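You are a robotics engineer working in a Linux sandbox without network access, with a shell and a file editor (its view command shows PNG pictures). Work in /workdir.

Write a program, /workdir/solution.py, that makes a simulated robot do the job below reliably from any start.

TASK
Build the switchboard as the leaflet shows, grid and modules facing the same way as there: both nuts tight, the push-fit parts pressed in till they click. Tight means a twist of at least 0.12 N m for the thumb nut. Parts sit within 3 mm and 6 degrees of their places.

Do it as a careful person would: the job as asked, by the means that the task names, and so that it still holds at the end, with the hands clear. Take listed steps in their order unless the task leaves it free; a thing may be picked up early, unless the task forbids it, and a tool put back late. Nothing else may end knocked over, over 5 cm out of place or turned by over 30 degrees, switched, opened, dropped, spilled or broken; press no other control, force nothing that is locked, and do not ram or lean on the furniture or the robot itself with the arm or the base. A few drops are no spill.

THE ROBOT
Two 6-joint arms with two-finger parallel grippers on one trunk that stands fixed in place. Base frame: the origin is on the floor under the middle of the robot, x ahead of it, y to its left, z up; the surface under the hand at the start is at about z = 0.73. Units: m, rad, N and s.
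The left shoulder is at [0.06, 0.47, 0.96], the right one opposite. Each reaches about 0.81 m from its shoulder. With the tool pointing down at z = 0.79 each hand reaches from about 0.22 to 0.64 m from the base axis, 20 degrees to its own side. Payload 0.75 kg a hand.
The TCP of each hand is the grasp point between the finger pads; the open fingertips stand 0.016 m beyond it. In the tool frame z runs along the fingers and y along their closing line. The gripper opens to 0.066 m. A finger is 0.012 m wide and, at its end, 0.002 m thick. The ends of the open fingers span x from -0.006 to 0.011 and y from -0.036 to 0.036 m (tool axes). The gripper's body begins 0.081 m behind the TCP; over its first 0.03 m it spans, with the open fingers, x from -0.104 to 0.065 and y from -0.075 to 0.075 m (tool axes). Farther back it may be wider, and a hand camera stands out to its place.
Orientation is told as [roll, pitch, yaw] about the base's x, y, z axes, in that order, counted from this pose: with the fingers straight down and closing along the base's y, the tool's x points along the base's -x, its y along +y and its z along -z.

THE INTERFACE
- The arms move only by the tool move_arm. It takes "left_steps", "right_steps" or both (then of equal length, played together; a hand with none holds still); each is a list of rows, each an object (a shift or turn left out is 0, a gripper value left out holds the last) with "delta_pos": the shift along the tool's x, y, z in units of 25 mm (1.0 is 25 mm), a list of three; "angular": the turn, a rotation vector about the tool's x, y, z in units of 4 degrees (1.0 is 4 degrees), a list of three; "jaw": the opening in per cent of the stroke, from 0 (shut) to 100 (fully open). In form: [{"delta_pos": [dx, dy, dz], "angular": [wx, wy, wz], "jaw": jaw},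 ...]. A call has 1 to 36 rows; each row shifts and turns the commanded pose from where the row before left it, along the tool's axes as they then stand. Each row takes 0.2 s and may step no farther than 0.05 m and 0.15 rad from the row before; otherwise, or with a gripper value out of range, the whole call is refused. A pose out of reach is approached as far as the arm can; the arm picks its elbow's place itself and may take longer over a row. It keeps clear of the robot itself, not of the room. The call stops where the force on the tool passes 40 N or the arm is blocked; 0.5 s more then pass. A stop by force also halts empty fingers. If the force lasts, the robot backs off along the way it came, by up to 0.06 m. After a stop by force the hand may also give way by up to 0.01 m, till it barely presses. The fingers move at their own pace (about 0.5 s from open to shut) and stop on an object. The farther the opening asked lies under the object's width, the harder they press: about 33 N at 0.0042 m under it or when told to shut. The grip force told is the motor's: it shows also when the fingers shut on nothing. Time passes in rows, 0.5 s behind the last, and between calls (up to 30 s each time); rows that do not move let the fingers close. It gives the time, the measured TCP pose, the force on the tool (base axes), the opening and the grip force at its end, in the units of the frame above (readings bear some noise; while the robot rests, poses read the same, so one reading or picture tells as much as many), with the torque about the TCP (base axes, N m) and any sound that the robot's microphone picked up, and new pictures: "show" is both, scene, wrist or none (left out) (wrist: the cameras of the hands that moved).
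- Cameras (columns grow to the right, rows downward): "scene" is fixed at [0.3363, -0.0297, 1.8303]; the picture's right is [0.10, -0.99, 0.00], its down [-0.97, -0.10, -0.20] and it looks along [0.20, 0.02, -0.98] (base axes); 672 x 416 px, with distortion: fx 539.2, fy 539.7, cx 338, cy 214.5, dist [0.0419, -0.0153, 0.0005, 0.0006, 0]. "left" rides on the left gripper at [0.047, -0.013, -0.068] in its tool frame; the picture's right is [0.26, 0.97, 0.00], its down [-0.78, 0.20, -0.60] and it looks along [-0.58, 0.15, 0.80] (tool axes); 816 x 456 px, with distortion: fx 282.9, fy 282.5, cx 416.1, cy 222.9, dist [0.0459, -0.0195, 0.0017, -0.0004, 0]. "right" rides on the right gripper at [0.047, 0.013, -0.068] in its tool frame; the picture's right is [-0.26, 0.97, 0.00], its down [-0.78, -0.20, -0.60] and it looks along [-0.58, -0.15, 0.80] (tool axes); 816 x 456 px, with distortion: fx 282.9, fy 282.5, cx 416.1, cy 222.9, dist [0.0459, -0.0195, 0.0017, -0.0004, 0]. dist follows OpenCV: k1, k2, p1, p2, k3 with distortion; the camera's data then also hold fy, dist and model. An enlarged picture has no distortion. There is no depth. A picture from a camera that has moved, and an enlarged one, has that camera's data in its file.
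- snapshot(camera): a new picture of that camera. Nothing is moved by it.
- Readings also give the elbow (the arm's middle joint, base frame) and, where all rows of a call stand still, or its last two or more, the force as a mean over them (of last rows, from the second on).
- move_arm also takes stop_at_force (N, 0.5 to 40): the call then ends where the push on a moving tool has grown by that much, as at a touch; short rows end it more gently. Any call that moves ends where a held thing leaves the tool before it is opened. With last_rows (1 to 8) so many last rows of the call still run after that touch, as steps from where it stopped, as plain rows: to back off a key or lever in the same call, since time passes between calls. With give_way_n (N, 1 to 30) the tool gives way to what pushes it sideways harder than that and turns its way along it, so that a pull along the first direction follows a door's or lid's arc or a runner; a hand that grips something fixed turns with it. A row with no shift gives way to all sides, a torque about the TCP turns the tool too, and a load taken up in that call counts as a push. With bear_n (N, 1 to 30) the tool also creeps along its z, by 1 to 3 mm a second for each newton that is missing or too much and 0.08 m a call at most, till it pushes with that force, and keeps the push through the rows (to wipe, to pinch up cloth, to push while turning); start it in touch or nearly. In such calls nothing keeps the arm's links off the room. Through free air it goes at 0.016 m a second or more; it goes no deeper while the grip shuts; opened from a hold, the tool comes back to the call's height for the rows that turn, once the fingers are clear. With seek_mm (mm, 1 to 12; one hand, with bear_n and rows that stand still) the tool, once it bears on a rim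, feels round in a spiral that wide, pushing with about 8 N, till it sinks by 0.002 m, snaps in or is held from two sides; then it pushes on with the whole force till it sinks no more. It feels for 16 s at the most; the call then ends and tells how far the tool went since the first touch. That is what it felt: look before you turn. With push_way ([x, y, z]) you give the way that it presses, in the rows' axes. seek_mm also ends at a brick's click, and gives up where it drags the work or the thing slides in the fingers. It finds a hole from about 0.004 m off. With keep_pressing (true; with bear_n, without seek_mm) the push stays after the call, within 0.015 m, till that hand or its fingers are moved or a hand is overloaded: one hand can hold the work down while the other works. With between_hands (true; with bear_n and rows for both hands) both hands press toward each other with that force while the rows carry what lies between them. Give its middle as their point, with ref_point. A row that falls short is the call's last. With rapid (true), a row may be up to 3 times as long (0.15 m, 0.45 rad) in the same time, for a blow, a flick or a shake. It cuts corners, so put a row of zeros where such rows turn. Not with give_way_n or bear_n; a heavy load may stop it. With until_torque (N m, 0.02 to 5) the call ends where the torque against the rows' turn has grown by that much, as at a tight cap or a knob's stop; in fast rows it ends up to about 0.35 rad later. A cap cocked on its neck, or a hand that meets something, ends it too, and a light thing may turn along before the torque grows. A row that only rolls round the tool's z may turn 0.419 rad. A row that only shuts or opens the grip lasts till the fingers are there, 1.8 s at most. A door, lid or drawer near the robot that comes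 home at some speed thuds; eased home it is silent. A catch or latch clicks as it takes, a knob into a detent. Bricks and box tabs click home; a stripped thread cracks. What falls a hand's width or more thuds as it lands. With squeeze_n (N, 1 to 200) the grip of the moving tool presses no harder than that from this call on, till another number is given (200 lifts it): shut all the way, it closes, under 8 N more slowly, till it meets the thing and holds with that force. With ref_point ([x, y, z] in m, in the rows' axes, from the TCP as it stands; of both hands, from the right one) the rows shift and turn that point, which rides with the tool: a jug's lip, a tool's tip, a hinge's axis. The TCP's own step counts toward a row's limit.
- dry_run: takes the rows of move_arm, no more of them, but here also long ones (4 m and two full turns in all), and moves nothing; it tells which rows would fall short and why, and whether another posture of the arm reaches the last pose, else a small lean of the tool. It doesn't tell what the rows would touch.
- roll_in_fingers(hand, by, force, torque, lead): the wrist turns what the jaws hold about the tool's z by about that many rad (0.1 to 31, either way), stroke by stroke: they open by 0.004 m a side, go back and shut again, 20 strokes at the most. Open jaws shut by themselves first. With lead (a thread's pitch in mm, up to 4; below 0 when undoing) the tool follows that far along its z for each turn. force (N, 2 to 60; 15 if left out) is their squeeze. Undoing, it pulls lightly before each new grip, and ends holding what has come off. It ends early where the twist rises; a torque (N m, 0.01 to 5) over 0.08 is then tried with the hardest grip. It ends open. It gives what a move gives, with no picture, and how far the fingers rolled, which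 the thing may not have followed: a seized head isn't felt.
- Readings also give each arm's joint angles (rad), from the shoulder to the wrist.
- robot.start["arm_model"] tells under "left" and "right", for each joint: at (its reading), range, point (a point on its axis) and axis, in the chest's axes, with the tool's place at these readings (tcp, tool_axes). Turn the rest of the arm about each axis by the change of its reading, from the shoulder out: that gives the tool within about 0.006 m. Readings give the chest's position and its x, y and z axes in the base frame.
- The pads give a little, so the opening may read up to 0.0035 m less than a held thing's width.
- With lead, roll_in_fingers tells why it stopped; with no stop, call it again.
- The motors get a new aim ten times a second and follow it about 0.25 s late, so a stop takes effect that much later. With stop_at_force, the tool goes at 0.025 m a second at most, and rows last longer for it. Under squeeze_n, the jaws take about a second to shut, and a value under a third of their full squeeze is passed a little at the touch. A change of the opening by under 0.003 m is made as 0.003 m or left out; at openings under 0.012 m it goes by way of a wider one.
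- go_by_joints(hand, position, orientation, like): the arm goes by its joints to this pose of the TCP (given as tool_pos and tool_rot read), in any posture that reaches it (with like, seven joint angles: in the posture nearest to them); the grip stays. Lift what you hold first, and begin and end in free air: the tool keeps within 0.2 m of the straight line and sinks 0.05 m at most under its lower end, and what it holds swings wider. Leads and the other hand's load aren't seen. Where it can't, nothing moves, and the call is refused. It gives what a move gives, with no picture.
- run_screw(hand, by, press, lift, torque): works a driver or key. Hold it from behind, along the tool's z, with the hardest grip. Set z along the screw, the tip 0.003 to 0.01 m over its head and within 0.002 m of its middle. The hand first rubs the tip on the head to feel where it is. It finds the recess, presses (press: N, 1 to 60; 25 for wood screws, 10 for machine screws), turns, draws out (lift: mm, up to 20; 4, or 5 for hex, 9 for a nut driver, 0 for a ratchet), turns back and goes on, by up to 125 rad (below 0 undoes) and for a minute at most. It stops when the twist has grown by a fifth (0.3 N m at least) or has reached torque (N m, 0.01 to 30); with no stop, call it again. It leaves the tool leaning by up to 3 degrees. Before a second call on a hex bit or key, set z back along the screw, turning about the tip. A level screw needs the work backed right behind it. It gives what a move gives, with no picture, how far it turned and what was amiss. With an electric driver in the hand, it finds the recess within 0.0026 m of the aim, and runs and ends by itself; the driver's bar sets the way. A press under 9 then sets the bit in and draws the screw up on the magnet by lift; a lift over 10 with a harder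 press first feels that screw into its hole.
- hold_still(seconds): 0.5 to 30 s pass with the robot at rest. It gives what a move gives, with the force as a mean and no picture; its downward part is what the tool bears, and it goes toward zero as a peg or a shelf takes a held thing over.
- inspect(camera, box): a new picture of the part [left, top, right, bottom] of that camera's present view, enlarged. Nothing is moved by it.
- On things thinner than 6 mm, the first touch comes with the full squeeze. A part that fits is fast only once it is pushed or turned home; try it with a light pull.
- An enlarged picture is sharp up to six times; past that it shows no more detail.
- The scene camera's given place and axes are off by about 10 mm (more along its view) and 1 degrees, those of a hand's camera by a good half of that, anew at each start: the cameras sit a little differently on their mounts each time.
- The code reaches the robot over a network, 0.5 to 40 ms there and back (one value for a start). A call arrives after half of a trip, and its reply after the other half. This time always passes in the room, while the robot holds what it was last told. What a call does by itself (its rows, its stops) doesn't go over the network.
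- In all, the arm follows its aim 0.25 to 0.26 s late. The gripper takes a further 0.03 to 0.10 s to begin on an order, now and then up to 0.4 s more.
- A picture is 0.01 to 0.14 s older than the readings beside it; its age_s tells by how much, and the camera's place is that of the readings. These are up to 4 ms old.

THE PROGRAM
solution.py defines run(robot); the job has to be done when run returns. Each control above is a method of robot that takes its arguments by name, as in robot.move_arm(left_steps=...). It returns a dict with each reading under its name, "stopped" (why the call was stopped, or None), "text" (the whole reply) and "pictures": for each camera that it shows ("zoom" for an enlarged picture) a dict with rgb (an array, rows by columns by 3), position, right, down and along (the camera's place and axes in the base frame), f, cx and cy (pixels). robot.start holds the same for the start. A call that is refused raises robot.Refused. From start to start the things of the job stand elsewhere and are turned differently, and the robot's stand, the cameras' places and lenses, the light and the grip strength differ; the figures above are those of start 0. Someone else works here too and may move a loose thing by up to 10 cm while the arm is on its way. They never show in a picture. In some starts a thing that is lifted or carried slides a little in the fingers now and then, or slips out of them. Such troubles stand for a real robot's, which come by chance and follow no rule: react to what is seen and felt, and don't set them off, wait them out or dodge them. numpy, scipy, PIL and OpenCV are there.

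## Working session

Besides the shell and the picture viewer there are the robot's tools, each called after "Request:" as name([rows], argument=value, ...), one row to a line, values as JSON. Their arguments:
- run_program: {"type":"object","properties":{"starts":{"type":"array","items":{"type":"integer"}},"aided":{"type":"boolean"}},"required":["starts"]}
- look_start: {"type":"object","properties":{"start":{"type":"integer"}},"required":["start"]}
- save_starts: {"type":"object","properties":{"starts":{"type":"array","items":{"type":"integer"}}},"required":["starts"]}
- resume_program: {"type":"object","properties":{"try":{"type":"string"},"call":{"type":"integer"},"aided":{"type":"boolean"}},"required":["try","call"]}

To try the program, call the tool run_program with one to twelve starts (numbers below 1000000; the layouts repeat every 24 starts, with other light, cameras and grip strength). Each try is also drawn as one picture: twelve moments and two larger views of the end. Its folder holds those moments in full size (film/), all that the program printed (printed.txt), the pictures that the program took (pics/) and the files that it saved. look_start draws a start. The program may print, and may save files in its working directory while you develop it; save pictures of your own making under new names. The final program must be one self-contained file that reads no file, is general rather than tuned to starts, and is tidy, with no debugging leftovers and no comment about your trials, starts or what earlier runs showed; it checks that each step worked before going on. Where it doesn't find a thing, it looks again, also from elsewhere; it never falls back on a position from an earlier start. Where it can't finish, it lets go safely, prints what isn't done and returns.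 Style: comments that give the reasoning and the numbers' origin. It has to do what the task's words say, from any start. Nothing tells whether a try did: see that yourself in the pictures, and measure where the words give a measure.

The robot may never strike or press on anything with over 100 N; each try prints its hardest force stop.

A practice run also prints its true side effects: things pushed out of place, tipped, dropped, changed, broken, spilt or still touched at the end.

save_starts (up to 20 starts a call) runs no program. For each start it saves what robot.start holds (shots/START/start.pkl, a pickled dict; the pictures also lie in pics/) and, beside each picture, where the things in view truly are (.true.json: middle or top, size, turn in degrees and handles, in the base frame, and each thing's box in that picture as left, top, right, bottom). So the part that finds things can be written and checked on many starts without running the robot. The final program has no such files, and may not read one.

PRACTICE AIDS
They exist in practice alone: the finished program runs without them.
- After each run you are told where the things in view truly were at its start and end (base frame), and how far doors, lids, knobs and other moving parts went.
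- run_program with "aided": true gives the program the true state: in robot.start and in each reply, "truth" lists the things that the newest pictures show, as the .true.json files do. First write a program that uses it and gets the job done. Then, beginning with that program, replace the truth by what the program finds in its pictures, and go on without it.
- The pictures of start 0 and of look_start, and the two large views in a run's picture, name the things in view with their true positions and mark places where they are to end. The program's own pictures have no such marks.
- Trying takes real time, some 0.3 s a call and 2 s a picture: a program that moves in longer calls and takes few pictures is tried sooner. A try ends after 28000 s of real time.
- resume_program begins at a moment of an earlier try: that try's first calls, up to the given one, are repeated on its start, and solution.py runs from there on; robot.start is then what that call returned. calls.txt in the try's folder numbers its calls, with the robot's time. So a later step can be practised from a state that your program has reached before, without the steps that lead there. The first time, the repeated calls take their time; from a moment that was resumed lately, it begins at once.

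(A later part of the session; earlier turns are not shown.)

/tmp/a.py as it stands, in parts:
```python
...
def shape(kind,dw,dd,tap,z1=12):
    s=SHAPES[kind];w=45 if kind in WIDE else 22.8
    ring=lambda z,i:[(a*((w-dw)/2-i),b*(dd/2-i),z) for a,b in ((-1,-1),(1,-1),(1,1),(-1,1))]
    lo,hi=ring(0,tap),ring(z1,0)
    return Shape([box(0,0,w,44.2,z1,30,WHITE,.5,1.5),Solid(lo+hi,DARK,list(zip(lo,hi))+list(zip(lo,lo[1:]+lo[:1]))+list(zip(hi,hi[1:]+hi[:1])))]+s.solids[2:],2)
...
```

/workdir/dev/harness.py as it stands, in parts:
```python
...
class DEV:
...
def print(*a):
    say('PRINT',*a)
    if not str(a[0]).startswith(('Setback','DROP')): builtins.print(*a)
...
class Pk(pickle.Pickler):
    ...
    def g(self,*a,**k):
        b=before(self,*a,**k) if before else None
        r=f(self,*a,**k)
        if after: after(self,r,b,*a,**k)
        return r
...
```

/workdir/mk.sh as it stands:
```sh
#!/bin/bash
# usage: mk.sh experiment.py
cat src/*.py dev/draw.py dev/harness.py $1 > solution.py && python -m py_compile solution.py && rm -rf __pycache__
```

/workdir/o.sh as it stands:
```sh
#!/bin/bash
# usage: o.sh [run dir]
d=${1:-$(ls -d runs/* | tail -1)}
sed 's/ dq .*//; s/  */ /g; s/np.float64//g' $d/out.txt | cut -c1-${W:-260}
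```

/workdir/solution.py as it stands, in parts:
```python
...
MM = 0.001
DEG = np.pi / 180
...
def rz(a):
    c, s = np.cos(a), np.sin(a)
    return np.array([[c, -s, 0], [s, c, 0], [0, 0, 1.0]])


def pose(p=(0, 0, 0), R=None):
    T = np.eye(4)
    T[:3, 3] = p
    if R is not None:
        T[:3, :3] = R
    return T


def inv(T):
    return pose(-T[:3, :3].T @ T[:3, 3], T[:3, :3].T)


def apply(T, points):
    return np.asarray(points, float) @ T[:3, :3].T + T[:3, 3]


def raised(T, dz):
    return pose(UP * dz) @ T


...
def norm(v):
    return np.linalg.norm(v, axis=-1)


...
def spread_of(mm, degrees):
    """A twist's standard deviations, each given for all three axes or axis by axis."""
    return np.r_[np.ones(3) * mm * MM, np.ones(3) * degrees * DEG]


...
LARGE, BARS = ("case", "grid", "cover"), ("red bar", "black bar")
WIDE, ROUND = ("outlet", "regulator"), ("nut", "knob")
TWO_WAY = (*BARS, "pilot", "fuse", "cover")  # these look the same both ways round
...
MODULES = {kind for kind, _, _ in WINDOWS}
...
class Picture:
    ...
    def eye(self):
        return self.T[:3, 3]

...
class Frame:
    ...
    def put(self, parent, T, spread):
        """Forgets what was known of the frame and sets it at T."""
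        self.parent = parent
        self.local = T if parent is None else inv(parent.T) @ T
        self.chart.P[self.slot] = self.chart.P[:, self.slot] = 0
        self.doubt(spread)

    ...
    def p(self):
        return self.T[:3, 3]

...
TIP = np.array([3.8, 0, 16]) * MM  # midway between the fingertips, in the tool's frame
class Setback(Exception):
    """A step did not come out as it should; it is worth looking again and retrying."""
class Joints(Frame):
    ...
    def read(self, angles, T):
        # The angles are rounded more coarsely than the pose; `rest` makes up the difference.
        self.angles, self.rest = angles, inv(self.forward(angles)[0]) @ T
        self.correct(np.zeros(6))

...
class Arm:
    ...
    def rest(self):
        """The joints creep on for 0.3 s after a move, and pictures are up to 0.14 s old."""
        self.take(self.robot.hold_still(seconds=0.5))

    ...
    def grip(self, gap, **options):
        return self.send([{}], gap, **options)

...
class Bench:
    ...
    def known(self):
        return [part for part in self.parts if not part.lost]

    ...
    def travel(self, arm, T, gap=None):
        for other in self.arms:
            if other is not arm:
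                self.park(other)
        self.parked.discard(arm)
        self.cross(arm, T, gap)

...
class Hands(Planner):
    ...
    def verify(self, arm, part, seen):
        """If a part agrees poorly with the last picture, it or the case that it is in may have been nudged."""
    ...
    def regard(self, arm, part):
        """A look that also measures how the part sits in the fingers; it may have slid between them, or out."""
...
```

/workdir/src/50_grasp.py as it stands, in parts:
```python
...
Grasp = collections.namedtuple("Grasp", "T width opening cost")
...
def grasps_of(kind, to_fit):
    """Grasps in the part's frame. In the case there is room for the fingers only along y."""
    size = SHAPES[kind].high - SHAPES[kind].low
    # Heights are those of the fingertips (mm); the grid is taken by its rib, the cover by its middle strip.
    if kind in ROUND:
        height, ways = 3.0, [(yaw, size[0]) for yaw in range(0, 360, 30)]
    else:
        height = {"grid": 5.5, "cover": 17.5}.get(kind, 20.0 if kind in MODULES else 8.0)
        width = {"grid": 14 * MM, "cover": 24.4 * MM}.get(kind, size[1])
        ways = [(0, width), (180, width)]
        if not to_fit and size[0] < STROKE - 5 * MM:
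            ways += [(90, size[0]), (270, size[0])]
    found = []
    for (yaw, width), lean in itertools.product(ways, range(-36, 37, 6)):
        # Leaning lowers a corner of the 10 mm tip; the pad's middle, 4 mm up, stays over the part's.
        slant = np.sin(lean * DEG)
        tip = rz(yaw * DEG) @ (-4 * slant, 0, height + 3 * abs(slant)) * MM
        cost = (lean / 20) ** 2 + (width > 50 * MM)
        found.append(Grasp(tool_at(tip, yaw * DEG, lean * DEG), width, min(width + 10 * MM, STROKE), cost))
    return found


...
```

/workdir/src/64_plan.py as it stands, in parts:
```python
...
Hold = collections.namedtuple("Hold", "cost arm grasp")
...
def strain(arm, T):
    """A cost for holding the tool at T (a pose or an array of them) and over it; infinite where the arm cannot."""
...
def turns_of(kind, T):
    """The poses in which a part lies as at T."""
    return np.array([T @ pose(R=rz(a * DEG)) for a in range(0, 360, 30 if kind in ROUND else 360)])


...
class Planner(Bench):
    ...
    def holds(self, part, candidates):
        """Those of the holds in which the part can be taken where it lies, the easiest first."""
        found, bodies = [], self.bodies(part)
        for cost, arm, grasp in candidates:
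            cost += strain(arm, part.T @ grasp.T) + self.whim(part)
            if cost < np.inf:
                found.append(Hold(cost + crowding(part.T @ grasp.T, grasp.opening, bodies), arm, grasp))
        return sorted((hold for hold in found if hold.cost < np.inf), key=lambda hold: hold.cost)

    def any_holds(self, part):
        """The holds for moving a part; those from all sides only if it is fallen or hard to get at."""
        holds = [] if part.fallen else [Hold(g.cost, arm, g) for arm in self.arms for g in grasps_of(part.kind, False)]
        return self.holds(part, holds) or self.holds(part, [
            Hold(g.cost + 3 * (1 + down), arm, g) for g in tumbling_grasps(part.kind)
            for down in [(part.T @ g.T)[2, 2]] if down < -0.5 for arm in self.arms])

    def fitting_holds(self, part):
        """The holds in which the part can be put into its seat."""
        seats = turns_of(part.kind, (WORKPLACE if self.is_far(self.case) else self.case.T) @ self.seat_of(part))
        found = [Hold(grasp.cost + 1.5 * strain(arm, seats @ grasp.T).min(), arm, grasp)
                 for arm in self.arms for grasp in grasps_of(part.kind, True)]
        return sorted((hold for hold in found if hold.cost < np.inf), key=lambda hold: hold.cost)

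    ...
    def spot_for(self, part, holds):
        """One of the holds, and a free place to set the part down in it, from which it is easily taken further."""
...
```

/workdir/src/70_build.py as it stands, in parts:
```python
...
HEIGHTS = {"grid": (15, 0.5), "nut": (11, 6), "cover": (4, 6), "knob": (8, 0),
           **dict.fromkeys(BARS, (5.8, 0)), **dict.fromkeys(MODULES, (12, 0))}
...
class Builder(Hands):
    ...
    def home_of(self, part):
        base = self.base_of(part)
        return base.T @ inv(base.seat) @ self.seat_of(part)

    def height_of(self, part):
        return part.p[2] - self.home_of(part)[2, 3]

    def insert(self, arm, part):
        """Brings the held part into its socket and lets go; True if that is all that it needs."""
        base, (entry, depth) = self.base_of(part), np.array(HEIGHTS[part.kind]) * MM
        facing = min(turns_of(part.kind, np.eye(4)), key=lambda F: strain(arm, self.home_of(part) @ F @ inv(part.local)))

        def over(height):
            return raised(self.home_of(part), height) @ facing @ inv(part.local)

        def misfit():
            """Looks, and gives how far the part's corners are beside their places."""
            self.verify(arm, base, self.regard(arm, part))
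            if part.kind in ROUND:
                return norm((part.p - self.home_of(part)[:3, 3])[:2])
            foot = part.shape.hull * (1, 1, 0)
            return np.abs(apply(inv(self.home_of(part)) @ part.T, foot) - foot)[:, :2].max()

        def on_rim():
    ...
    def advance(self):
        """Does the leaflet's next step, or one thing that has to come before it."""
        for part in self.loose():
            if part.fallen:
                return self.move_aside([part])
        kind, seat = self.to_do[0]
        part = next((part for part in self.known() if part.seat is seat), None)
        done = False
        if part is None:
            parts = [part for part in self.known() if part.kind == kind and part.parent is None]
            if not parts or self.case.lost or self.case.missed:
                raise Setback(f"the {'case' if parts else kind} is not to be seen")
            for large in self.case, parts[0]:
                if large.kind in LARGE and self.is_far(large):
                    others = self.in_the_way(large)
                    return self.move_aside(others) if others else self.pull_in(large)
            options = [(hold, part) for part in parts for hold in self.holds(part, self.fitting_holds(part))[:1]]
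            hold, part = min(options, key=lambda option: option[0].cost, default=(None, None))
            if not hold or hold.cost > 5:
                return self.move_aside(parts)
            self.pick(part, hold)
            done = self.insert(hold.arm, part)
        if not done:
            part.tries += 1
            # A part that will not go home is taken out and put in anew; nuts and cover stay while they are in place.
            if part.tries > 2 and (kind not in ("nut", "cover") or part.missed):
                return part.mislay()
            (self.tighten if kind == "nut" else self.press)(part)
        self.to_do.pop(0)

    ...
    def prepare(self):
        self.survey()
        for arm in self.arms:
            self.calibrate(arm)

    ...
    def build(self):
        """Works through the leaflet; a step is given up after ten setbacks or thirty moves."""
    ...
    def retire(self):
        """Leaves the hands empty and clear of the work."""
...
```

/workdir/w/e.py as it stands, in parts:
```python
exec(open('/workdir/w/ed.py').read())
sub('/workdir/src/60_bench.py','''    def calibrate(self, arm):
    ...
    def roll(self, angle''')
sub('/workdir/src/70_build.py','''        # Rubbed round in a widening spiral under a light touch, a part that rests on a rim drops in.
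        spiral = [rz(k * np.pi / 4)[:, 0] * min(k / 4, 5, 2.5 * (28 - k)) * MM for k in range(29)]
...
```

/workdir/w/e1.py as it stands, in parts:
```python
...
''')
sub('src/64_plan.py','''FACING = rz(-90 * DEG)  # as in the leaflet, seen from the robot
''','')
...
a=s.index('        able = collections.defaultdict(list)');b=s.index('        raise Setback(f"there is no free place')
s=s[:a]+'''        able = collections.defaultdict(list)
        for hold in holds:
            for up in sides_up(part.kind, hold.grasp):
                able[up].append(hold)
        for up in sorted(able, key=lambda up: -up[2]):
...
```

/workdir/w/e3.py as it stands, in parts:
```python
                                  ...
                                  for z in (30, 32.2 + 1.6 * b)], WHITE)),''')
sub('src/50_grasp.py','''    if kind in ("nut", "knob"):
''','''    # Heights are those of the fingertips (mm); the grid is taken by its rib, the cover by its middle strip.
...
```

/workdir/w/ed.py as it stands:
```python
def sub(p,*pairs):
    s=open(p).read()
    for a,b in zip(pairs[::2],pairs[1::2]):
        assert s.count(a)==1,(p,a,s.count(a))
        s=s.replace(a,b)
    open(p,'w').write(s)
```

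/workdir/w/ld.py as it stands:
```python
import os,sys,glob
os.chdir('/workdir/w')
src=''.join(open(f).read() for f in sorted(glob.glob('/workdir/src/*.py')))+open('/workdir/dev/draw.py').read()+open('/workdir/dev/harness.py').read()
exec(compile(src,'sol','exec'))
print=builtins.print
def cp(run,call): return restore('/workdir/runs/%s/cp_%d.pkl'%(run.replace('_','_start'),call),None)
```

View /workdir/runs/043_start81/film.png

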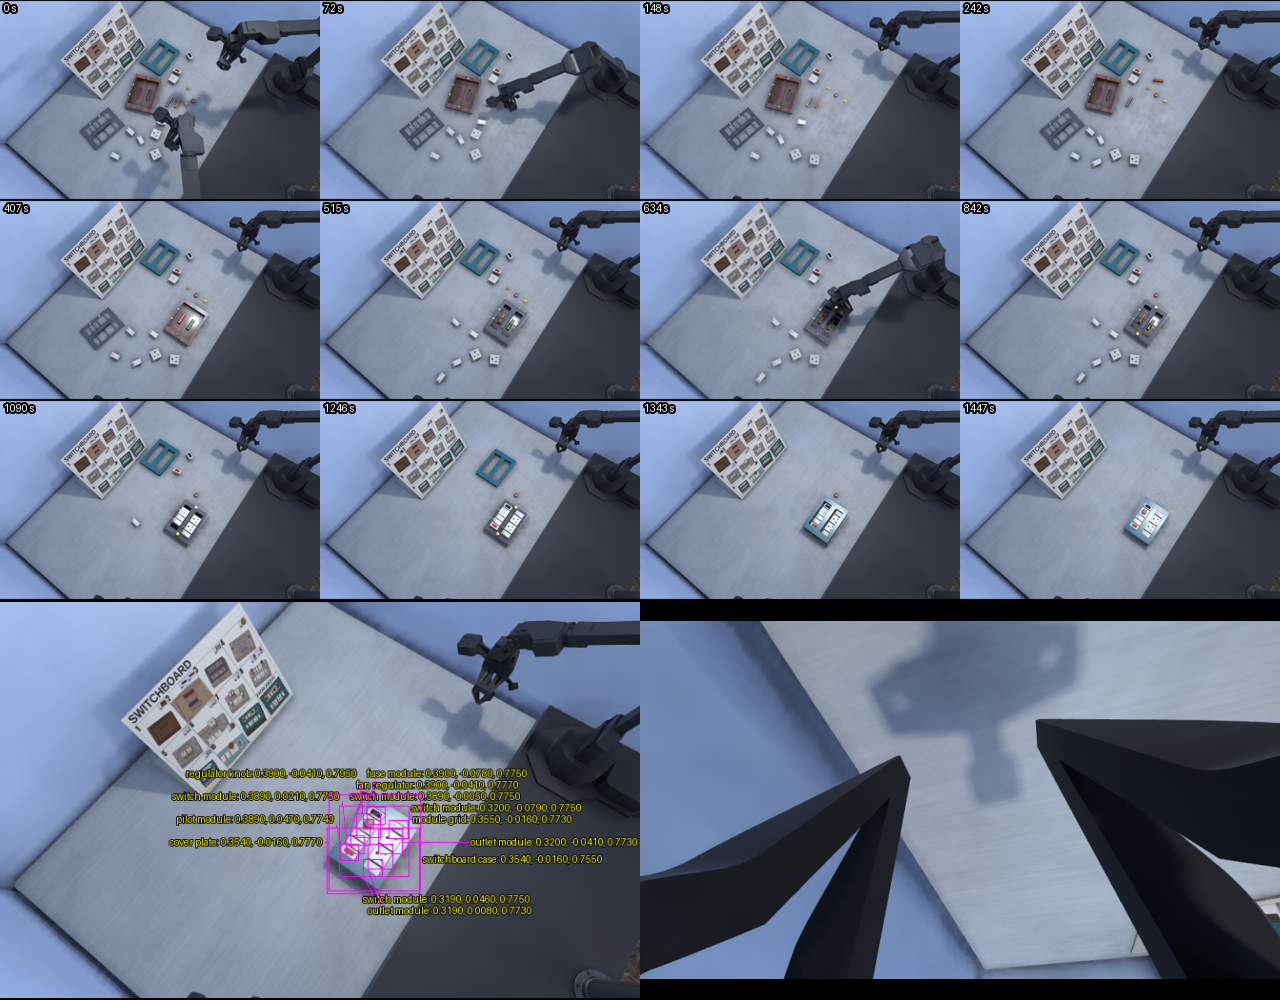

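```bash
cd /workdir && awk '$2>1240' runs/043_start81/calls.txt | awk '{k=$4; if(k=="move_arm")c="m"; else if(k=="go_by_joints")c="j"; else if(k=="snapshot")c="S"; else if(k=="inspect")c="i"; else c="h"; if(c=="i"&&p!="i") printf "\n%s@%s ",$1,$2; printf "%s",c; p=c}'; echo; grep -l crack runs/*/out.txt 2>/dev/null; grep -ho 'heard: [a-z ,]*' runs/03[48]*/out.txt runs/042*/out.txt | sort | uniq -c; python - <<'E'
import cv2
im=cv2.imread('/workdir/runs/043_start81/film.png')
cv2.imwrite('/workdir/w/a.png',cv2.resize(cv2.hconcat([im[470:570,770:890],im[470:570,1090:1210]]),None,fx=5,fy=5,interpolation=cv2.INTER_CUBIC))
E
```

```text
mmmSmS
1238@1246.2 iimSmSjhjjhjjhmmSmjmmmS
1261@1274.9 iiiiiiiiiimSmmmS
1277@1343.3 iS
1279@1343.6 imSmSjhmmSmSmSjjhSjjhSjjhSjmmmSmSjhjhmjjhjjhjjhjjhjjhjhmmmmmmjmmmmSmS
1348@1410.2 imSmSjhjjhjjhjjhmmSmSmSjjhSjhSmmmjmmmSm
      5 heard: pop
    260 heard: snap
      4 heard: thud
```

View /workdir/w/a.png

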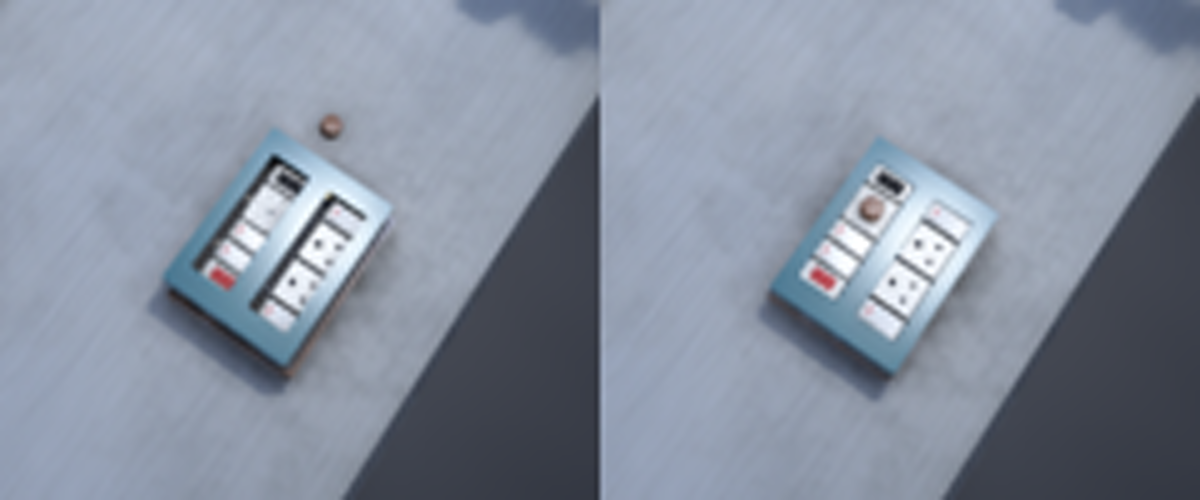

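```bash
cd /workdir && grep -n -A32 'def restore' dev/harness.py | cut -c1-200; grep -n -A22 'def resumed' dev/harness.py | cut -c1-200; for d in runs/038_* runs/042_*; do echo -n "$d: "; W=100 ./o.sh $d | grep -E '## (pick cover|insert [a-z]+ cover)' | cut -d' ' -f2,5 | tr '\n' ' '; ls $d/cp_*.pkl 2>/dev/null | wc -l; done
```

```text
35:def restore(path,robot):
36-    class U(pickle.Unpickler):
37-        def persistent_load(s,i): return robot if i=='robot' else None if i=='none' else globals()[i[2:]] if i[0]=='c' else SHAPES.get(i[2:])
38-    DEV.job=U(open(path,'rb')).load();DEV.calls=int(re.findall(r'cp_(\d+)',path)[0])
39-    for a in DEV.job.arms: a.tool.shape=finger_shape(round(a.gap,4))
40-    return DEV.job
41-def wrap_method(cls,name,after=None,before=None):
42-    f=getattr(cls,name)
43-    def g(self,*a,**k):
44-        b=before(self,*a,**k) if before else None
45-        r=f(self,*a,**k)
46-        if after: after(self,r,b,*a,**k)
47-        return r
48-    setattr(cls,name,g)
49-def _sent(arm,r,b,rows,*a,**k):
50-    tip=apply(arm.tool.T,TIP)
51-    if DEV.loud: say('  ',arm.side[0],'%2d'%len(rows),'tip',np.round((tip-[0,0,TABLE])*1e3,1),'err',np.round(twist_of(arm.tool.T@inv(arm.goal),tip)*U6,1),'F',arm.force,'Tz',arm.torque[2],'gap %.1f'
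52-    DEV.log.append(dict(call=DEV.calls,h=arm.side,command=arm.command,reading=arm.reading,aim=arm.aim,way=arm.way,trim=arm.trim.copy(),true=arm.angles,n=len(rows),F=arm.force))
53-wrap_method(Arm,'send',_sent)
54-wrap_method(Arm,'land',lambda arm,r,b,T,*a,**k:say('   land',arm.side[0],'tip',np.round((apply(arm.tool.T,TIP)-[0,0,TABLE])*1e3,1),'miss',np.round(twist_of(arm.tool.T@inv(T),apply(T,TIP))*U6,1),'F'
55-def _learnt(chart,scores,T0,picture,camera,frames,hiding=()):
56-    say('   look',np.round(twist_of(camera.T@inv(T0),apply(T0,[0,0,.09]))*U6,1),' '.join('%s:%d'%(getattr(f,'kind','fingers')[:3],v*100) for f,v in scores.items()),*['HELD %s'%np.round(np.r_[f.loca
57-    cv2.imwrite('v%04d.jpg'%DEV.calls,picture.rgb.astype(np.uint8)[:,:,::-1],[cv2.IMWRITE_JPEG_QUALITY,96])
58-    DEV.log.append(dict(call=DEV.calls,pic={k:v for k,v in picture.__dict__.items() if k not in('rgb','blurs')},parts=[(getattr(f,'kind',None),f.T,scores.get(f)) for f in frames],tool=None if camer
59-wrap_method(Chart,'learn',_learnt,lambda chart,picture,camera,*a:camera.T)
60-def truth(kind=None):
61-    DEV.job.robot.snapshot(camera='scene')
62-    for t in DEV.truth:
63-        if kind and any(k in t['name'] for k in kind.split()): say('   TRUTH',t['name'],t['centre'],t.get('yaw'),t.get('tilt'),t.get('foot_top_z'))
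64-def told(kind):
65-    for t in DEV.truth:
66-        if any(k in t['name'] for k in kind.split()): say('   TRUTH',t['name'],t['centre'],t.get('yaw'),t.get('tilt'),t.get('foot_top_z'))
67-def _announce(name):
116:def resumed(robot):
117-    L=[l.split() for l in open('/workdir/w/resume.txt')]
118-    f,n=min(L,key=lambda l:abs(max(a.reply['t'] for a in restore(l[0],robot).arms)-robot.start['t']))
119-    J=restore(f,robot);DEV.until=len(J.to_do)-int(n);say('resumed',f);return J
runs/038_start56: 1272.0 cover@(581,-275) 1291.3 right 45
runs/038_start57: 1388.0 cover@(582,-259) 1402.6 right 47
runs/038_start58: 2017.5 cover@(582,-259) 2031.9 right 53
runs/038_start59: 1217.5 cover@(580,-266) 1228.7 right 44
runs/038_start60: 1245.1 cover@(579,-263) 1264.0 right 44
runs/038_start61: 1212.4 cover@(580,-277) 1224.0 right 42
runs/038_start62: 1208.8 cover@(580,-301) 1220.0 right 45
runs/038_start63: 1252.7 cover@(580,-238) 1263.8 right 47
runs/042_start64: 1305.0 cover@(582,-283) 1321.3 right 60
runs/042_start65: 1477.9 cover@(580,-261) 1489.4 right 1509.2 cover@(578,-258) 1524.7 right 1544.8 cover@(579,-257) 1553.7 right 67
runs/042_start66: 1372.3 cover@(580,-242) 1383.7 right 1403.2 cover@(578,-243) 1423.2 right 53
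runs/042_start67: 1253.8 cover@(581,-261) 1268.0 right 1298.3 cover@(581,-251) 1313.0 right 49
runs/042_start68: 1394.3 cover@(582,-255) 1405.9 right 56
runs/042_start69: 1845.5 cover@(582,-274) 1857.1 right 103
```

```bash
cd /workdir && cp solution.py w/good043.py && cp -r src w/bak5 && cat > w/e4.py <<'E'
exec(open('/workdir/w/ed.py').read())
sub('src/50_grasp.py','''    # Heights are those of the fingertips (mm); the grid is taken by its rib, the cover by its middle strip.
    if kind in ROUND:
        height, ways = 3.0, [(yaw, size[0]) for yaw in range(0, 360, 30)]
    else:
        height = {"grid": 5.5, "cover": 17.5}.get(kind, 20.0 if kind in MODULES else 8.0)
''','''    # Heights are those of the fingertips (mm). The grid is taken by its rib, the cover by its middle
    # strip; by no more than that strip's thickness where it has fallen onto the modules.
    if kind in ROUND:
        heights, ways = [3.0], [(yaw, size[0]) for yaw in range(0, 360, 30)]
    else:
        heights = {"grid": [5.5], "cover": [17.5, 19.7]}.get(kind, [20.0 if kind in MODULES else 8.0])
''','''    for (yaw, width), lean in itertools.product(ways, range(-36, 37, 6)):''','''    for height, (yaw, width), lean in itertools.product(heights, ways, range(-36, 37, 6)):''',
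'''(width > 50 * MM)
        found.append(Grasp(tool_at''','''(width > 50 * MM) + 0.15 * (height - heights[0])
        found.append(Grasp(tool_at''')
sub('src/64_plan.py','''        found, bodies = [], self.bodies(part)
''','''        # Where the cover has fallen onto the modules, the fingertips may rest on them.
        touch = 2 * MM * (part.kind == "cover" and part.fallen)
        found, bodies = [], [(shape, raised(T, -touch)) for shape, T in self.bodies(part)]
''','''        holds = [] if part.fallen else [Hold(g.cost, arm, g) for arm in self.arms for g in grasps_of(part.kind, False)]
''','''        upright = part.kind in LARGE or not part.fallen
        holds = [Hold(g.cost, arm, g) for arm in self.arms for g in grasps_of(part.kind, False) if upright]
''')
sub('src/70_build.py','''    def insert(self, arm, part):''','''    def offset_of(self, part):
        """How far the part's corners are beside their places, whichever way round it may go in."""
        foot = part.shape.hull * (1, 1, 0) * (part.kind not in ROUND)
        placed = apply(inv(self.home_of(part)) @ part.T, foot)
        return min(np.abs(placed - way * foot)[:, :2].max() for way in (1, -1 if part.kind in TWO_WAY else 1))

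    def covers(self, part):
        """Whether this is the cover, lying in its seat; the fingers cannot get round it there."""
        return part.kind == "cover" and self.offset_of(part) < 3 * MM and self.height_of(part) < 2.2 * MM

    def insert(self, arm, part):''','''            """Looks, and gives how far the part's corners are beside their places."""
            self.verify(arm, base, self.regard(arm, part))
            if part.kind in ROUND:
                return norm((part.p - self.home_of(part)[:3, 3])[:2])
            foot = part.shape.hull * (1, 1, 0)
            return np.abs(apply(inv(self.home_of(part)) @ part.T, foot) - foot)[:, :2].max()
''','''            self.verify(arm, base, self.regard(arm, part))
            return self.offset_of(part)
''','''        """How far the part's corners are beside their places, whichever way round it may go in."""
        foot = part.shape.hull * (1, 1, 0) * (part.kind not in ROUND)
        placed = apply(inv(self.home_of(part)) @ part.T, foot)
        return min(np.abs(placed - way * foot)[:, :2].max() for way in (1, -1 if part.kind in TWO_WAY else 1))
''','''        """How far the part's corners are beside their places."""
        if part.kind in ROUND:
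            return norm((part.p - self.home_of(part)[:3, 3])[:2])
        foot = part.shape.hull * (1, 1, 0)
        return np.abs(apply(inv(self.home_of(part)) @ part.T, foot) - foot)[:, :2].max()
''','''        kind, seat = self.to_do[0]
''','''        kind, seat = self.to_do[0]
        for part in self.known():
            if part.kind == kind and part.fallen and self.covers(part):
                part.seat, part.fallen = seat, False
                part.put(self.grid, part.T, spread_of(0.6, 0.5))
''','''            # A part that will not go home is taken out and put in anew; nuts and cover stay while they are in place.
            if part.tries > 2 and (kind not in ("nut", "cover") or part.missed):
''','''            # A part that will not go home is taken out and put in anew; nuts and cover stay while they are in place.
            if part.tries > 2 and (part.missed or not (kind == "nut" or self.covers(part))):
''')
open('w/late.py','w').write('''
_insert=Builder.insert
def insert(J,arm,part):
    k=part.kind;n=DEV.dropped.count(k)
    if n<(3 if k=='cover' else 1) and DEV.rng.random()<DEV.odds.get(k,.12):
        s=([12,5,1.2][n] if k=='cover' else DEV.rng.choice([1.5,6,12]))
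        d=np.r_[DEV.rng.normal(size=2)*s*MM,0];a=DEV.rng.normal()*s*.4*DEG
        facing=min(turns_of(k,np.eye(4)),key=lambda F:strain(arm,J.home_of(part)@F@inv(part.local)))
        J.travel(arm,pose(d)@raised(J.home_of(part),(HEIGHTS[k][0]+30)*MM)@pose(R=rz(a))@facing@inv(part.local))
        J.regard(arm,part)
        arm.grip(arm.gap+.008);arm.rest();arm.grip(0);DEV.dropped.append(k);J.setbacks=0
        print('DROP',k,np.round(d[:2]*1e3),round(a/DEG));raise Setback(f"the {k} slipped out of the fingers")
    return _insert(J,arm,part)
Builder.insert=insert
def main(robot):
    DEV.rng=np.random.default_rng(int(abs(robot.start['left_tool_pos'][0]*1e4+robot.start['pictures']['scene']['f']*100)))
    DEV.odds={'grid':.5,'cover':1,'nut':.3,'knob':.5,'red bar':.25,'black bar':.25};DEV.dropped=[]
    J=DEV.job=Builder(robot);J.prepare();J.build();J.retire();print('left to do',len(J.to_do))
''')
sub('dev/harness.py','''    for a in DEV.job.arms: a.tool.shape=finger_shape''','''    for p in DEV.job.parts: p.__dict__.setdefault('shifts',0)
    for a in DEV.job.arms: a.tool.shape=finger_shape''')
E
python w/e4.py; cat > w/t.py <<'E'
exec(open('/workdir/w/ld.py').read())
J=cp('042_69',1745);c=J.parts[2]
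print('table',[(round(h.cost,2),round(apply(h.grasp.T,TIP)[2]*1e3,1)) for h in J.holds(c,J.fitting_holds(c))[:2]])
for d,h in [((0,0),1.3),((2,0),2),((0,4),2.5),((4,4),3),((0,-8),4),((8,0),6),((0,12),6)]:
    c.put(None,pose(np.r_[d,h]*MM)@J.home_of(c),np.zeros(6));c.fallen=True
    H=J.holds(c,J.fitting_holds(c));print(d,h,J.covers(c),[(round(h.cost,2),round(apply(h.grasp.T,TIP)[2]*1e3,1)) for h in H[:2]],len(J.any_holds(c)))
print(J.spot_for(c,J.any_holds(c))[1][:3,3])
E
OMP_NUM_THREADS=1 python w/t.py 2>&1 | sed 's/np.float64//g'; sed -n 67,115p dev/harness.py | grep -n insert | cut -c1-220
```

```text
table [((0.5), (17.8)), ((0.56), (17.5))]
(0, 0) 1.3 True [] 0
(2, 0) 2 True [((1.18), (20.0)), ((1.95), (20.0))] 4
(0, 4) 2.5 False [((1.08), (19.7)), ((1.1), (20.0))] 16
(4, 4) 3 False [((1.04), (19.7)), ((1.06), (20.0))] 20
(0, -8) 4 False [((0.52), (19.7)), ((0.67), (20.0))] 40
(8, 0) 6 False [((0.39), (19.7)), ((0.46), (20.0))] 66
(0, 12) 6 False [((0.44), (19.7)), ((0.46), (19.7))] 72
[0.53 0.26 0.73]
7:for _n in 'pick set_down pull_in survey calibrate insert press tighten free_hands examine'.split(): wrap_method(Builder,_n,None,_announce(_n))
32:wrap_method(Builder,'insert',None,lambda J,*a:checkpoint('insert'))
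```

```bash
cd /workdir && ./mk.sh w/late.py && echo ok
```

```text
ok
```

Request:
run_program(starts=[108,109,110,111,112,113,114,115], aided=true)

```text
start 108: the program ran to its end; ended at 1234 s after 1252 calls; force stops 0; side effects: none; picture: runs/044_start108/film.png
truly, at the start (base frame, m): switchboard case middle [0.643, -0.014, 0.755], turned -107.0 degrees; module grid middle [0.696, 0.223, 0.737], turned -90.0 degrees; red terminal bar middle [0.495, 0.131, 0.738], turned -116.0 degrees; black terminal bar middle [0.5, 0.027, 0.738], turned -90.0 degrees; thumb nut middle [0.479, -0.137, 0.735], turned -81.0 degrees; thumb nut middle [0.444, -0.111, 0.735], turned -114.0 degrees; pilot module middle [0.576, -0.308, 0.746], turned -80.0 degrees; switch module middle [0.66, 0.361, 0.747], turned -65.0 degrees; switch module middle [0.566, 0.25, 0.747], turned -84.0 degrees; fan regulator middle [0.568, -0.196, 0.749], turned -85.0 degrees; fuse module middle [0.509, -0.317, 0.746], turned -99.0 degrees; switch module middle [0.579, 0.199, 0.747], turned -85.0 degrees; outlet module middle [0.366, 0.167, 0.745], turned -53.0 degrees; outlet module middle [0.476, 0.253, 0.745], turned -59.0 degrees; switch module middle [0.566, 0.154, 0.747], turned -92.0 degrees; regulator knob middle [0.383, -0.189, 0.737], turned -81.0 degrees
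truly, at the end (base frame, m): switchboard case middle [0.354, 0.002, 0.755], turned -90.0 degrees; module grid middle [0.354, 0.002, 0.773], turned -91.0 degrees; red terminal bar middle [0.382, 0.002, 0.748], turned -90.0 degrees; thumb nut middle [0.353, -0.084, 0.775], turned -13.0 degrees; thumb nut middle [0.355, 0.088, 0.775], turned -98.0 degrees; pilot module middle [0.576, -0.308, 0.746], turned -80.0 degrees; switch module middle [0.66, 0.361, 0.747], turned -65.0 degrees; switch module middle [0.454, 0.338, 0.747], turned -59.0 degrees; fan regulator middle [0.394, -0.036, 0.789], turned -94.0 degrees; fuse module middle [0.509, -0.317, 0.746], turned -99.0 degrees; switch module middle [0.312, 0.239, 0.747], turned -60.0 degrees; outlet module middle [0.319, -0.022, 0.773], turned -91.0 degrees; outlet module middle [0.319, 0.027, 0.773], turned -90.0 degrees; switch module middle [0.374, 0.297, 0.747], turned 1.0 degrees; regulator knob middle [0.383, -0.189, 0.737], turned -81.0 degrees; cover plate middle [0.701, -0.262, 0.741], turned -85.0 degrees
left to do 9

start 109: the program ran to its end; ended at 2050 s after 1905 calls; force stops 0; side effects: none; picture: runs/044_start109/film.png
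truly, at the start (base frame, m): switchboard case middle [0.624, 0.0, 0.755], turned -100.0 degrees; module grid middle [0.722, 0.231, 0.737], turned -89.0 degrees; red terminal bar middle [0.433, -0.014, 0.738], turned -72.0 degrees; black terminal bar middle [0.508, -0.064, 0.738], turned -89.0 degrees; thumb nut middle [0.463, -0.086, 0.735], turned -71.0 degrees; thumb nut middle [0.412, -0.12, 0.735], turned -94.0 degrees; pilot module middle [0.547, -0.253, 0.746], turned -102.0 degrees; switch module middle [0.615, 0.359, 0.747], turned -86.0 degrees; switch module middle [0.467, 0.262, 0.747], turned -108.0 degrees; fan regulator middle [0.559, -0.174, 0.749], turned -85.0 degrees; fuse module middle [0.512, -0.337, 0.746], turned -82.0 degrees; switch module middle [0.607, 0.226, 0.747], turned -105.0 degrees; outlet module middle [0.385, 0.269, 0.745], turned -105.0 degrees; outlet module middle [0.396, 0.172, 0.745], turned -80.0 degrees; switch module middle [0.488, 0.026, 0.747], turned -97.0 degrees; regulator knob middle [0.368, -0.192, 0.737], turned -91.0 degrees
truly, at the end (base frame, m): switchboard case middle [0.348, -0.003, 0.755], turned -91.0 degrees; module grid middle [0.348, -0.002, 0.773], turned -92.0 degrees; pilot module middle [0.385, 0.06, 0.774], turned -91.0 degrees; switch module middle [0.312, -0.063, 0.775], turned -92.0 degrees; switch module middle [0.315, 0.062, 0.775], turned -91.0 degrees; fan regulator middle [0.383, -0.028, 0.777], turned -91.0 degrees; fuse module middle [0.382, -0.065, 0.775], turned -92.0 degrees; switch module middle [0.384, 0.034, 0.775], turned -91.0 degrees; outlet module middle [0.313, -0.025, 0.773], turned -92.0 degrees; outlet module middle [0.314, 0.024, 0.773], turned -92.0 degrees; switch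 module middle [0.384, 0.008, 0.775], turned -92.0 degrees; regulator knob middle [0.383, -0.028, 0.795], turned -90.0 degrees; cover plate middle [0.348, -0.003, 0.777], turned -91.0 degrees
left to do 0

start 110: the program ran to its end; ended at 2097 s after 1905 calls; force stops 0; side effects: none; picture: runs/044_start110/film.png
truly, at the start (base frame, m): switchboard case middle [0.636, -0.009, 0.755], turned -100.0 degrees; module grid middle [0.685, 0.221, 0.737], turned -93.0 degrees; red terminal bar middle [0.496, 0.043, 0.738], turned -75.0 degrees; black terminal bar middle [0.452, -0.05, 0.738], turned -92.0 degrees; thumb nut middle [0.451, -0.133, 0.735], turned -91.0 degrees; thumb nut middle [0.497, -0.221, 0.735], turned -91.0 degrees; pilot module middle [0.546, -0.284, 0.746], turned -65.0 degrees; switch module middle [0.515, 0.323, 0.747], turned -64.0 degrees; switch module middle [0.552, 0.262, 0.747], turned -104.0 degrees; fan regulator middle [0.548, -0.202, 0.749], turned -102.0 degrees; fuse module middle [0.469, -0.314, 0.746], turned -104.0 degrees; switch module middle [0.491, 0.153, 0.747], turned -79.0 degrees; outlet module middle [0.41, 0.226, 0.745], turned -120.0 degrees; outlet module middle [0.417, 0.113, 0.745], turned -117.0 degrees; switch module middle [0.558, 0.17, 0.747], turned -90.0 degrees; regulator knob middle [0.388, -0.13, 0.737], turned -113.0 degrees
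truly, at the end (base frame, m): switchboard case middle [0.352, 0.002, 0.755], turned -91.0 degrees; module grid middle [0.352, 0.003, 0.773], turned -91.0 degrees; pilot module middle [0.388, 0.065, 0.774], turned -91.0 degrees; switch module middle [0.387, 0.013, 0.775], turned -91.0 degrees; switch module middle [0.318, 0.066, 0.775], turned -91.0 degrees; fan regulator middle [0.386, -0.024, 0.777], turned -91.0 degrees; fuse module middle [0.386, -0.06, 0.775], turned -91.0 degrees; switch module middle [0.387, 0.039, 0.775], turned -91.0 degrees; outlet module middle [0.316, -0.021, 0.773], turned -91.0 degrees; outlet module middle [0.317, 0.028, 0.773], turned -91.0 degrees; switch module middle [0.316, -0.059, 0.775], turned -92.0 degrees; regulator knob middle [0.386, -0.024, 0.795], turned -172.0 degrees; cover plate middle [0.352, 0.002, 0.777], turned -91.0 degrees
left to do 0

start 111: the program ran to its end; ended at 361 s after 409 calls; force stops 0; side effects: none; picture: runs/044_start111/film.png
truly, at the start (base frame, m): switchboard case middle [0.632, 0.015, 0.755], turned -90.0 degrees; module grid middle [0.698, 0.234, 0.737], turned -90.0 degrees; red terminal bar middle [0.455, 0.069, 0.738], turned -93.0 degrees; black terminal bar middle [0.513, -0.002, 0.738], turned -98.0 degrees; thumb nut middle [0.425, -0.039, 0.735], turned -98.0 degrees; thumb nut middle [0.573, -0.25, 0.735], turned -93.0 degrees; pilot module middle [0.546, -0.144, 0.746], turned -102.0 degrees; switch module middle [0.647, 0.361, 0.747], turned -89.0 degrees; switch module middle [0.507, 0.175, 0.747], turned -114.0 degrees; fan regulator middle [0.433, -0.112, 0.749], turned -69.0 degrees; fuse module middle [0.52, -0.327, 0.746], turned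 -96.0 degrees; switch module middle [0.54, 0.247, 0.747], turned -72.0 degrees; outlet module middle [0.467, 0.317, 0.745], turned -54.0 degrees; outlet module middle [0.435, 0.142, 0.745], turned -99.0 degrees; switch module middle [0.511, 0.072, 0.747], turned -98.0 degrees; regulator knob middle [0.49, -0.279, 0.737], turned -92.0 degrees
truly, at the end (base frame, m): switchboard case middle [0.357, 0.004, 0.755], turned -91.0 degrees; module grid middle [0.698, 0.234, 0.737], turned -90.0 degrees; red terminal bar middle [0.385, 0.003, 0.748], turned -91.0 degrees; black terminal bar middle [0.331, 0.004, 0.749], turned -91.0 degrees; thumb nut middle [0.355, -0.162, 0.735], turned -67.0 degrees; thumb nut middle [0.573, -0.25, 0.735], turned -93.0 degrees; pilot module middle [0.546, -0.144, 0.746], turned -102.0 degrees; switch module middle [0.647, 0.361, 0.747], turned -89.0 degrees; switch module middle [0.507, 0.175, 0.747], turned -114.0 degrees; fan regulator middle [0.436, -0.182, 0.749], turned -150.0 degrees; fuse module middle [0.52, -0.327, 0.746], turned -96.0 degrees; switch module middle [0.54, 0.247, 0.747], turned -72.0 degrees; outlet module middle [0.467, 0.317, 0.745], turned -54.0 degrees; outlet module middle [0.413, 0.179, 0.745], turned -30.0 degrees; switch module middle [0.353, 0.259, 0.747], turned -61.0 degrees; regulator knob middle [0.49, -0.279, 0.737], turned -92.0 degrees
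left to do 15

start 112: the program ran to its end; ended at 1324 s after 980 calls; force stops 0; side effects: none; picture: runs/044_start112/film.png
truly, at the start (base frame, m): switchboard case middle [0.601, -0.021, 0.755], turned -92.0 degrees; module grid middle [0.702, 0.229, 0.737], turned -84.0 degrees; red terminal bar middle [0.443, 0.04, 0.738], turned -95.0 degrees; black terminal bar middle [0.476, -0.08, 0.738], turned -71.0 degrees; thumb nut middle [0.462, -0.153, 0.735], turned -92.0 degrees; thumb nut middle [0.433, -0.196, 0.735], turned -112.0 degrees; pilot module middle [0.567, -0.29, 0.746], turned -87.0 degrees; switch module middle [0.548, 0.321, 0.747], turned -81.0 degrees; switch module middle [0.584, 0.255, 0.747], turned -91.0 degrees; fan regulator middle [0.549, -0.184, 0.749], turned -84.0 degrees; fuse module middle [0.493, -0.328, 0.746], turned -95.0 degrees; switch module middle [0.555, 0.204, 0.747], turned -99.0 degrees; outlet module middle [0.396, 0.178, 0.745], turned -87.0 degrees; outlet module middle [0.466, 0.247, 0.745], turned -76.0 degrees; switch module middle [0.502, 0.122, 0.747], turned -97.0 degrees; regulator knob middle [0.487, -0.283, 0.737], turned -110.0 degrees
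truly, at the end (base frame, m): switchboard case middle [0.357, -0.007, 0.755], turned -89.0 degrees; module grid middle [0.356, -0.007, 0.773], turned -89.0 degrees; red terminal bar middle [0.385, -0.006, 0.748], turned -89.0 degrees; thumb nut middle [0.355, 0.079, 0.775], turned -29.0 degrees; thumb nut middle [0.359, -0.093, 0.775], turned -69.0 degrees; pilot module middle [0.567, -0.29, 0.746], turned -87.0 degrees; switch module middle [0.439, 0.339, 0.747], turned -31.0 degrees; switch module middle [0.579, 0.4, 0.747], turned -61.0 degrees; fan regulator middle [0.549, -0.184, 0.749], turned -84.0 degrees; fuse module middle [0.493, -0.328, 0.746], turned -95.0 degrees; switch module middle [0.298, 0.179, 0.747], turned -89.0 degrees; outlet module middle [0.32, 0.017, 0.773], turned -89.0 degrees; outlet module middle [0.32, -0.032, 0.778], turned -89.0 degrees; switch module middle [0.378, 0.26, 0.747], turned -91.0 degrees; regulator knob middle [0.487, -0.283, 0.737], turned -110.0 degrees; cover plate middle [0.696, -0.285, 0.741], turned -89.0 degrees
left to do 10

start 113: the program ran to its end; ended at 2140 s after 1680 calls; force stops 1, the hardest at 40 N; side effects: none; picture: runs/044_start113/film.png
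truly, at the start (base frame, m): switchboard case middle [0.644, -0.015, 0.755], turned -112.0 degrees; module grid middle [0.708, 0.269, 0.737], turned -80.0 degrees; red terminal bar middle [0.458, 0.054, 0.738], turned -95.0 degrees; black terminal bar middle [0.458, -0.026, 0.738], turned -101.0 degrees; thumb nut middle [0.462, -0.129, 0.735], turned -62.0 degrees; thumb nut middle [0.508, -0.218, 0.735], turned -59.0 degrees; pilot module middle [0.561, -0.259, 0.746], turned -92.0 degrees; switch module middle [0.542, 0.314, 0.747], turned -115.0 degrees; switch module middle [0.505, 0.254, 0.747], turned -74.0 degrees; fan regulator middle [0.563, -0.202, 0.749], turned -89.0 degrees; fuse module middle [0.533, -0.342, 0.746], turned -110.0 degrees; switch module middle [0.57, 0.217, 0.747], turned -86.0 degrees; outlet module middle [0.408, 0.275, 0.745], turned -69.0 degrees; outlet module middle [0.477, 0.184, 0.745], turned -51.0 degrees; switch module middle [0.494, 0.121, 0.747], turned -91.0 degrees; regulator knob middle [0.477, -0.297, 0.737], turned -55.0 degrees
truly, at the end (base frame, m): switchboard case middle [0.359, 0.011, 0.755], turned -91.0 degrees; module grid middle [0.359, 0.012, 0.773], turned -91.0 degrees; pilot module middle [0.396, 0.074, 0.774], turned -91.0 degrees; switch module middle [0.326, 0.075, 0.775], turned -91.0 degrees; switch module middle [0.323, -0.05, 0.775], turned -91.0 degrees; fan regulator middle [0.394, -0.014, 0.777], turned -91.0 degrees; fuse module middle [0.393, -0.051, 0.775], turned -91.0 degrees; switch module middle [0.395, 0.022, 0.775], turned -91.0 degrees; outlet module middle [0.325, 0.037, 0.773], turned -91.0 degrees; outlet module middle [0.324, -0.012, 0.773], turned -91.0 degrees; switch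 module middle [0.395, 0.048, 0.775], turned -91.0 degrees; regulator knob middle [0.394, -0.014, 0.795], turned -27.0 degrees; cover plate middle [0.359, 0.011, 0.777], turned -91.0 degrees
left to do 0

start 114: the program ran to its end; ended at 254 s after 326 calls; force stops 0; side effects: none; picture: runs/044_start114/film.png
truly, at the start (base frame, m): switchboard case middle [0.633, -0.004, 0.755], turned -94.0 degrees; module grid middle [0.69, 0.259, 0.737], turned -95.0 degrees; red terminal bar middle [0.481, 0.04, 0.738], turned -71.0 degrees; black terminal bar middle [0.525, -0.092, 0.738], turned -92.0 degrees; thumb nut middle [0.566, -0.151, 0.735], turned -99.0 degrees; thumb nut middle [0.429, -0.171, 0.735], turned -75.0 degrees; pilot module middle [0.585, -0.253, 0.746], turned -79.0 degrees; switch module middle [0.548, 0.345, 0.747], turned -94.0 degrees; switch module middle [0.468, 0.271, 0.747], turned -63.0 degrees; fan regulator middle [0.437, -0.058, 0.749], turned -124.0 degrees; fuse module middle [0.496, -0.322, 0.746], turned -117.0 degrees; switch module middle [0.572, 0.21, 0.747], turned -80.0 degrees; outlet module middle [0.371, 0.176, 0.745], turned -75.0 degrees; outlet module middle [0.492, 0.167, 0.745], turned -59.0 degrees; switch module middle [0.5, 0.101, 0.747], turned -97.0 degrees; regulator knob middle [0.505, -0.175, 0.737], turned -116.0 degrees
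truly, at the end (base frame, m): switchboard case middle [0.353, 0.001, 0.755], turned -91.0 degrees; module grid middle [0.69, 0.259, 0.737], turned -95.0 degrees; red terminal bar middle [0.382, 0.0, 0.749], turned -91.0 degrees; black terminal bar middle [0.431, -0.261, 0.738], turned -150.0 degrees; thumb nut middle [0.566, -0.151, 0.735], turned -99.0 degrees; thumb nut middle [0.429, -0.171, 0.735], turned -75.0 degrees; pilot module middle [0.585, -0.253, 0.746], turned -79.0 degrees; switch module middle [0.548, 0.345, 0.747], turned -94.0 degrees; switch module middle [0.468, 0.271, 0.747], turned -63.0 degrees; fan regulator middle [0.352, -0.181, 0.749], turned -150.0 degrees; fuse module middle [0.496, -0.322, 0.746], turned -117.0 degrees; switch module middle [0.572, 0.21, 0.747], turned -80.0 degrees; outlet module middle [0.371, 0.176, 0.745], turned -75.0 degrees; outlet module middle [0.492, 0.167, 0.745], turned -59.0 degrees; switch module middle [0.353, 0.257, 0.747], turned -60.0 degrees; regulator knob middle [0.505, -0.175, 0.737], turned -116.0 degrees
left to do 16

start 115: the program ran to its end; ended at 325 s after 396 calls; force stops 0; side effects: none; picture: runs/044_start115/film.png
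truly, at the start (base frame, m): switchboard case middle [0.605, -0.004, 0.755], turned -99.0 degrees; module grid middle [0.689, 0.252, 0.737], turned -87.0 degrees; red terminal bar middle [0.443, 0.052, 0.738], turned -87.0 degrees; black terminal bar middle [0.457, -0.036, 0.738], turned -88.0 degrees; thumb nut middle [0.424, -0.11, 0.735], turned -105.0 degrees; thumb nut middle [0.486, -0.111, 0.735], turned -83.0 degrees; pilot module middle [0.587, -0.288, 0.746], turned -105.0 degrees; switch module middle [0.472, 0.264, 0.747], turned -114.0 degrees; switch module middle [0.483, 0.216, 0.747], turned -94.0 degrees; fan regulator middle [0.58, -0.183, 0.749], turned -70.0 degrees; fuse module middle [0.5, -0.333, 0.746], turned -74.0 degrees; switch module middle [0.498, 0.146, 0.747], turned -65.0 degrees; outlet module middle [0.389, 0.215, 0.745], turned -80.0 degrees; outlet module middle [0.391, 0.136, 0.745], turned -112.0 degrees; switch module middle [0.573, 0.14, 0.747], turned -95.0 degrees; regulator knob middle [0.401, -0.238, 0.737], turned -123.0 degrees
truly, at the end (base frame, m): switchboard case middle [0.356, 0.006, 0.755], turned -91.0 degrees; module grid middle [0.689, 0.252, 0.737], turned -87.0 degrees; red terminal bar middle [0.384, 0.005, 0.748], turned -91.0 degrees; black terminal bar middle [0.359, 0.004, 0.746], turned -90.0 degrees; thumb nut middle [0.414, -0.154, 0.735], turned -130.0 degrees; thumb nut middle [0.455, -0.195, 0.735], turned -82.0 degrees; pilot module middle [0.587, -0.288, 0.746], turned -105.0 degrees; switch module middle [0.472, 0.264, 0.747], turned -114.0 degrees; switch module middle [0.483, 0.216, 0.747], turned -94.0 degrees; fan regulator middle [0.58, -0.183, 0.749], turned -70.0 degrees; fuse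 module middle [0.5, -0.333, 0.746], turned -74.0 degrees; switch module middle [0.498, 0.146, 0.747], turned -65.0 degrees; outlet module middle [0.389, 0.215, 0.745], turned -80.0 degrees; outlet module middle [0.291, 0.185, 0.745], turned -59.0 degrees; switch module middle [0.573, 0.14, 0.747], turned -95.0 degrees; regulator knob middle [0.401, -0.238, 0.737], turned -123.0 degrees
left to do 15
```

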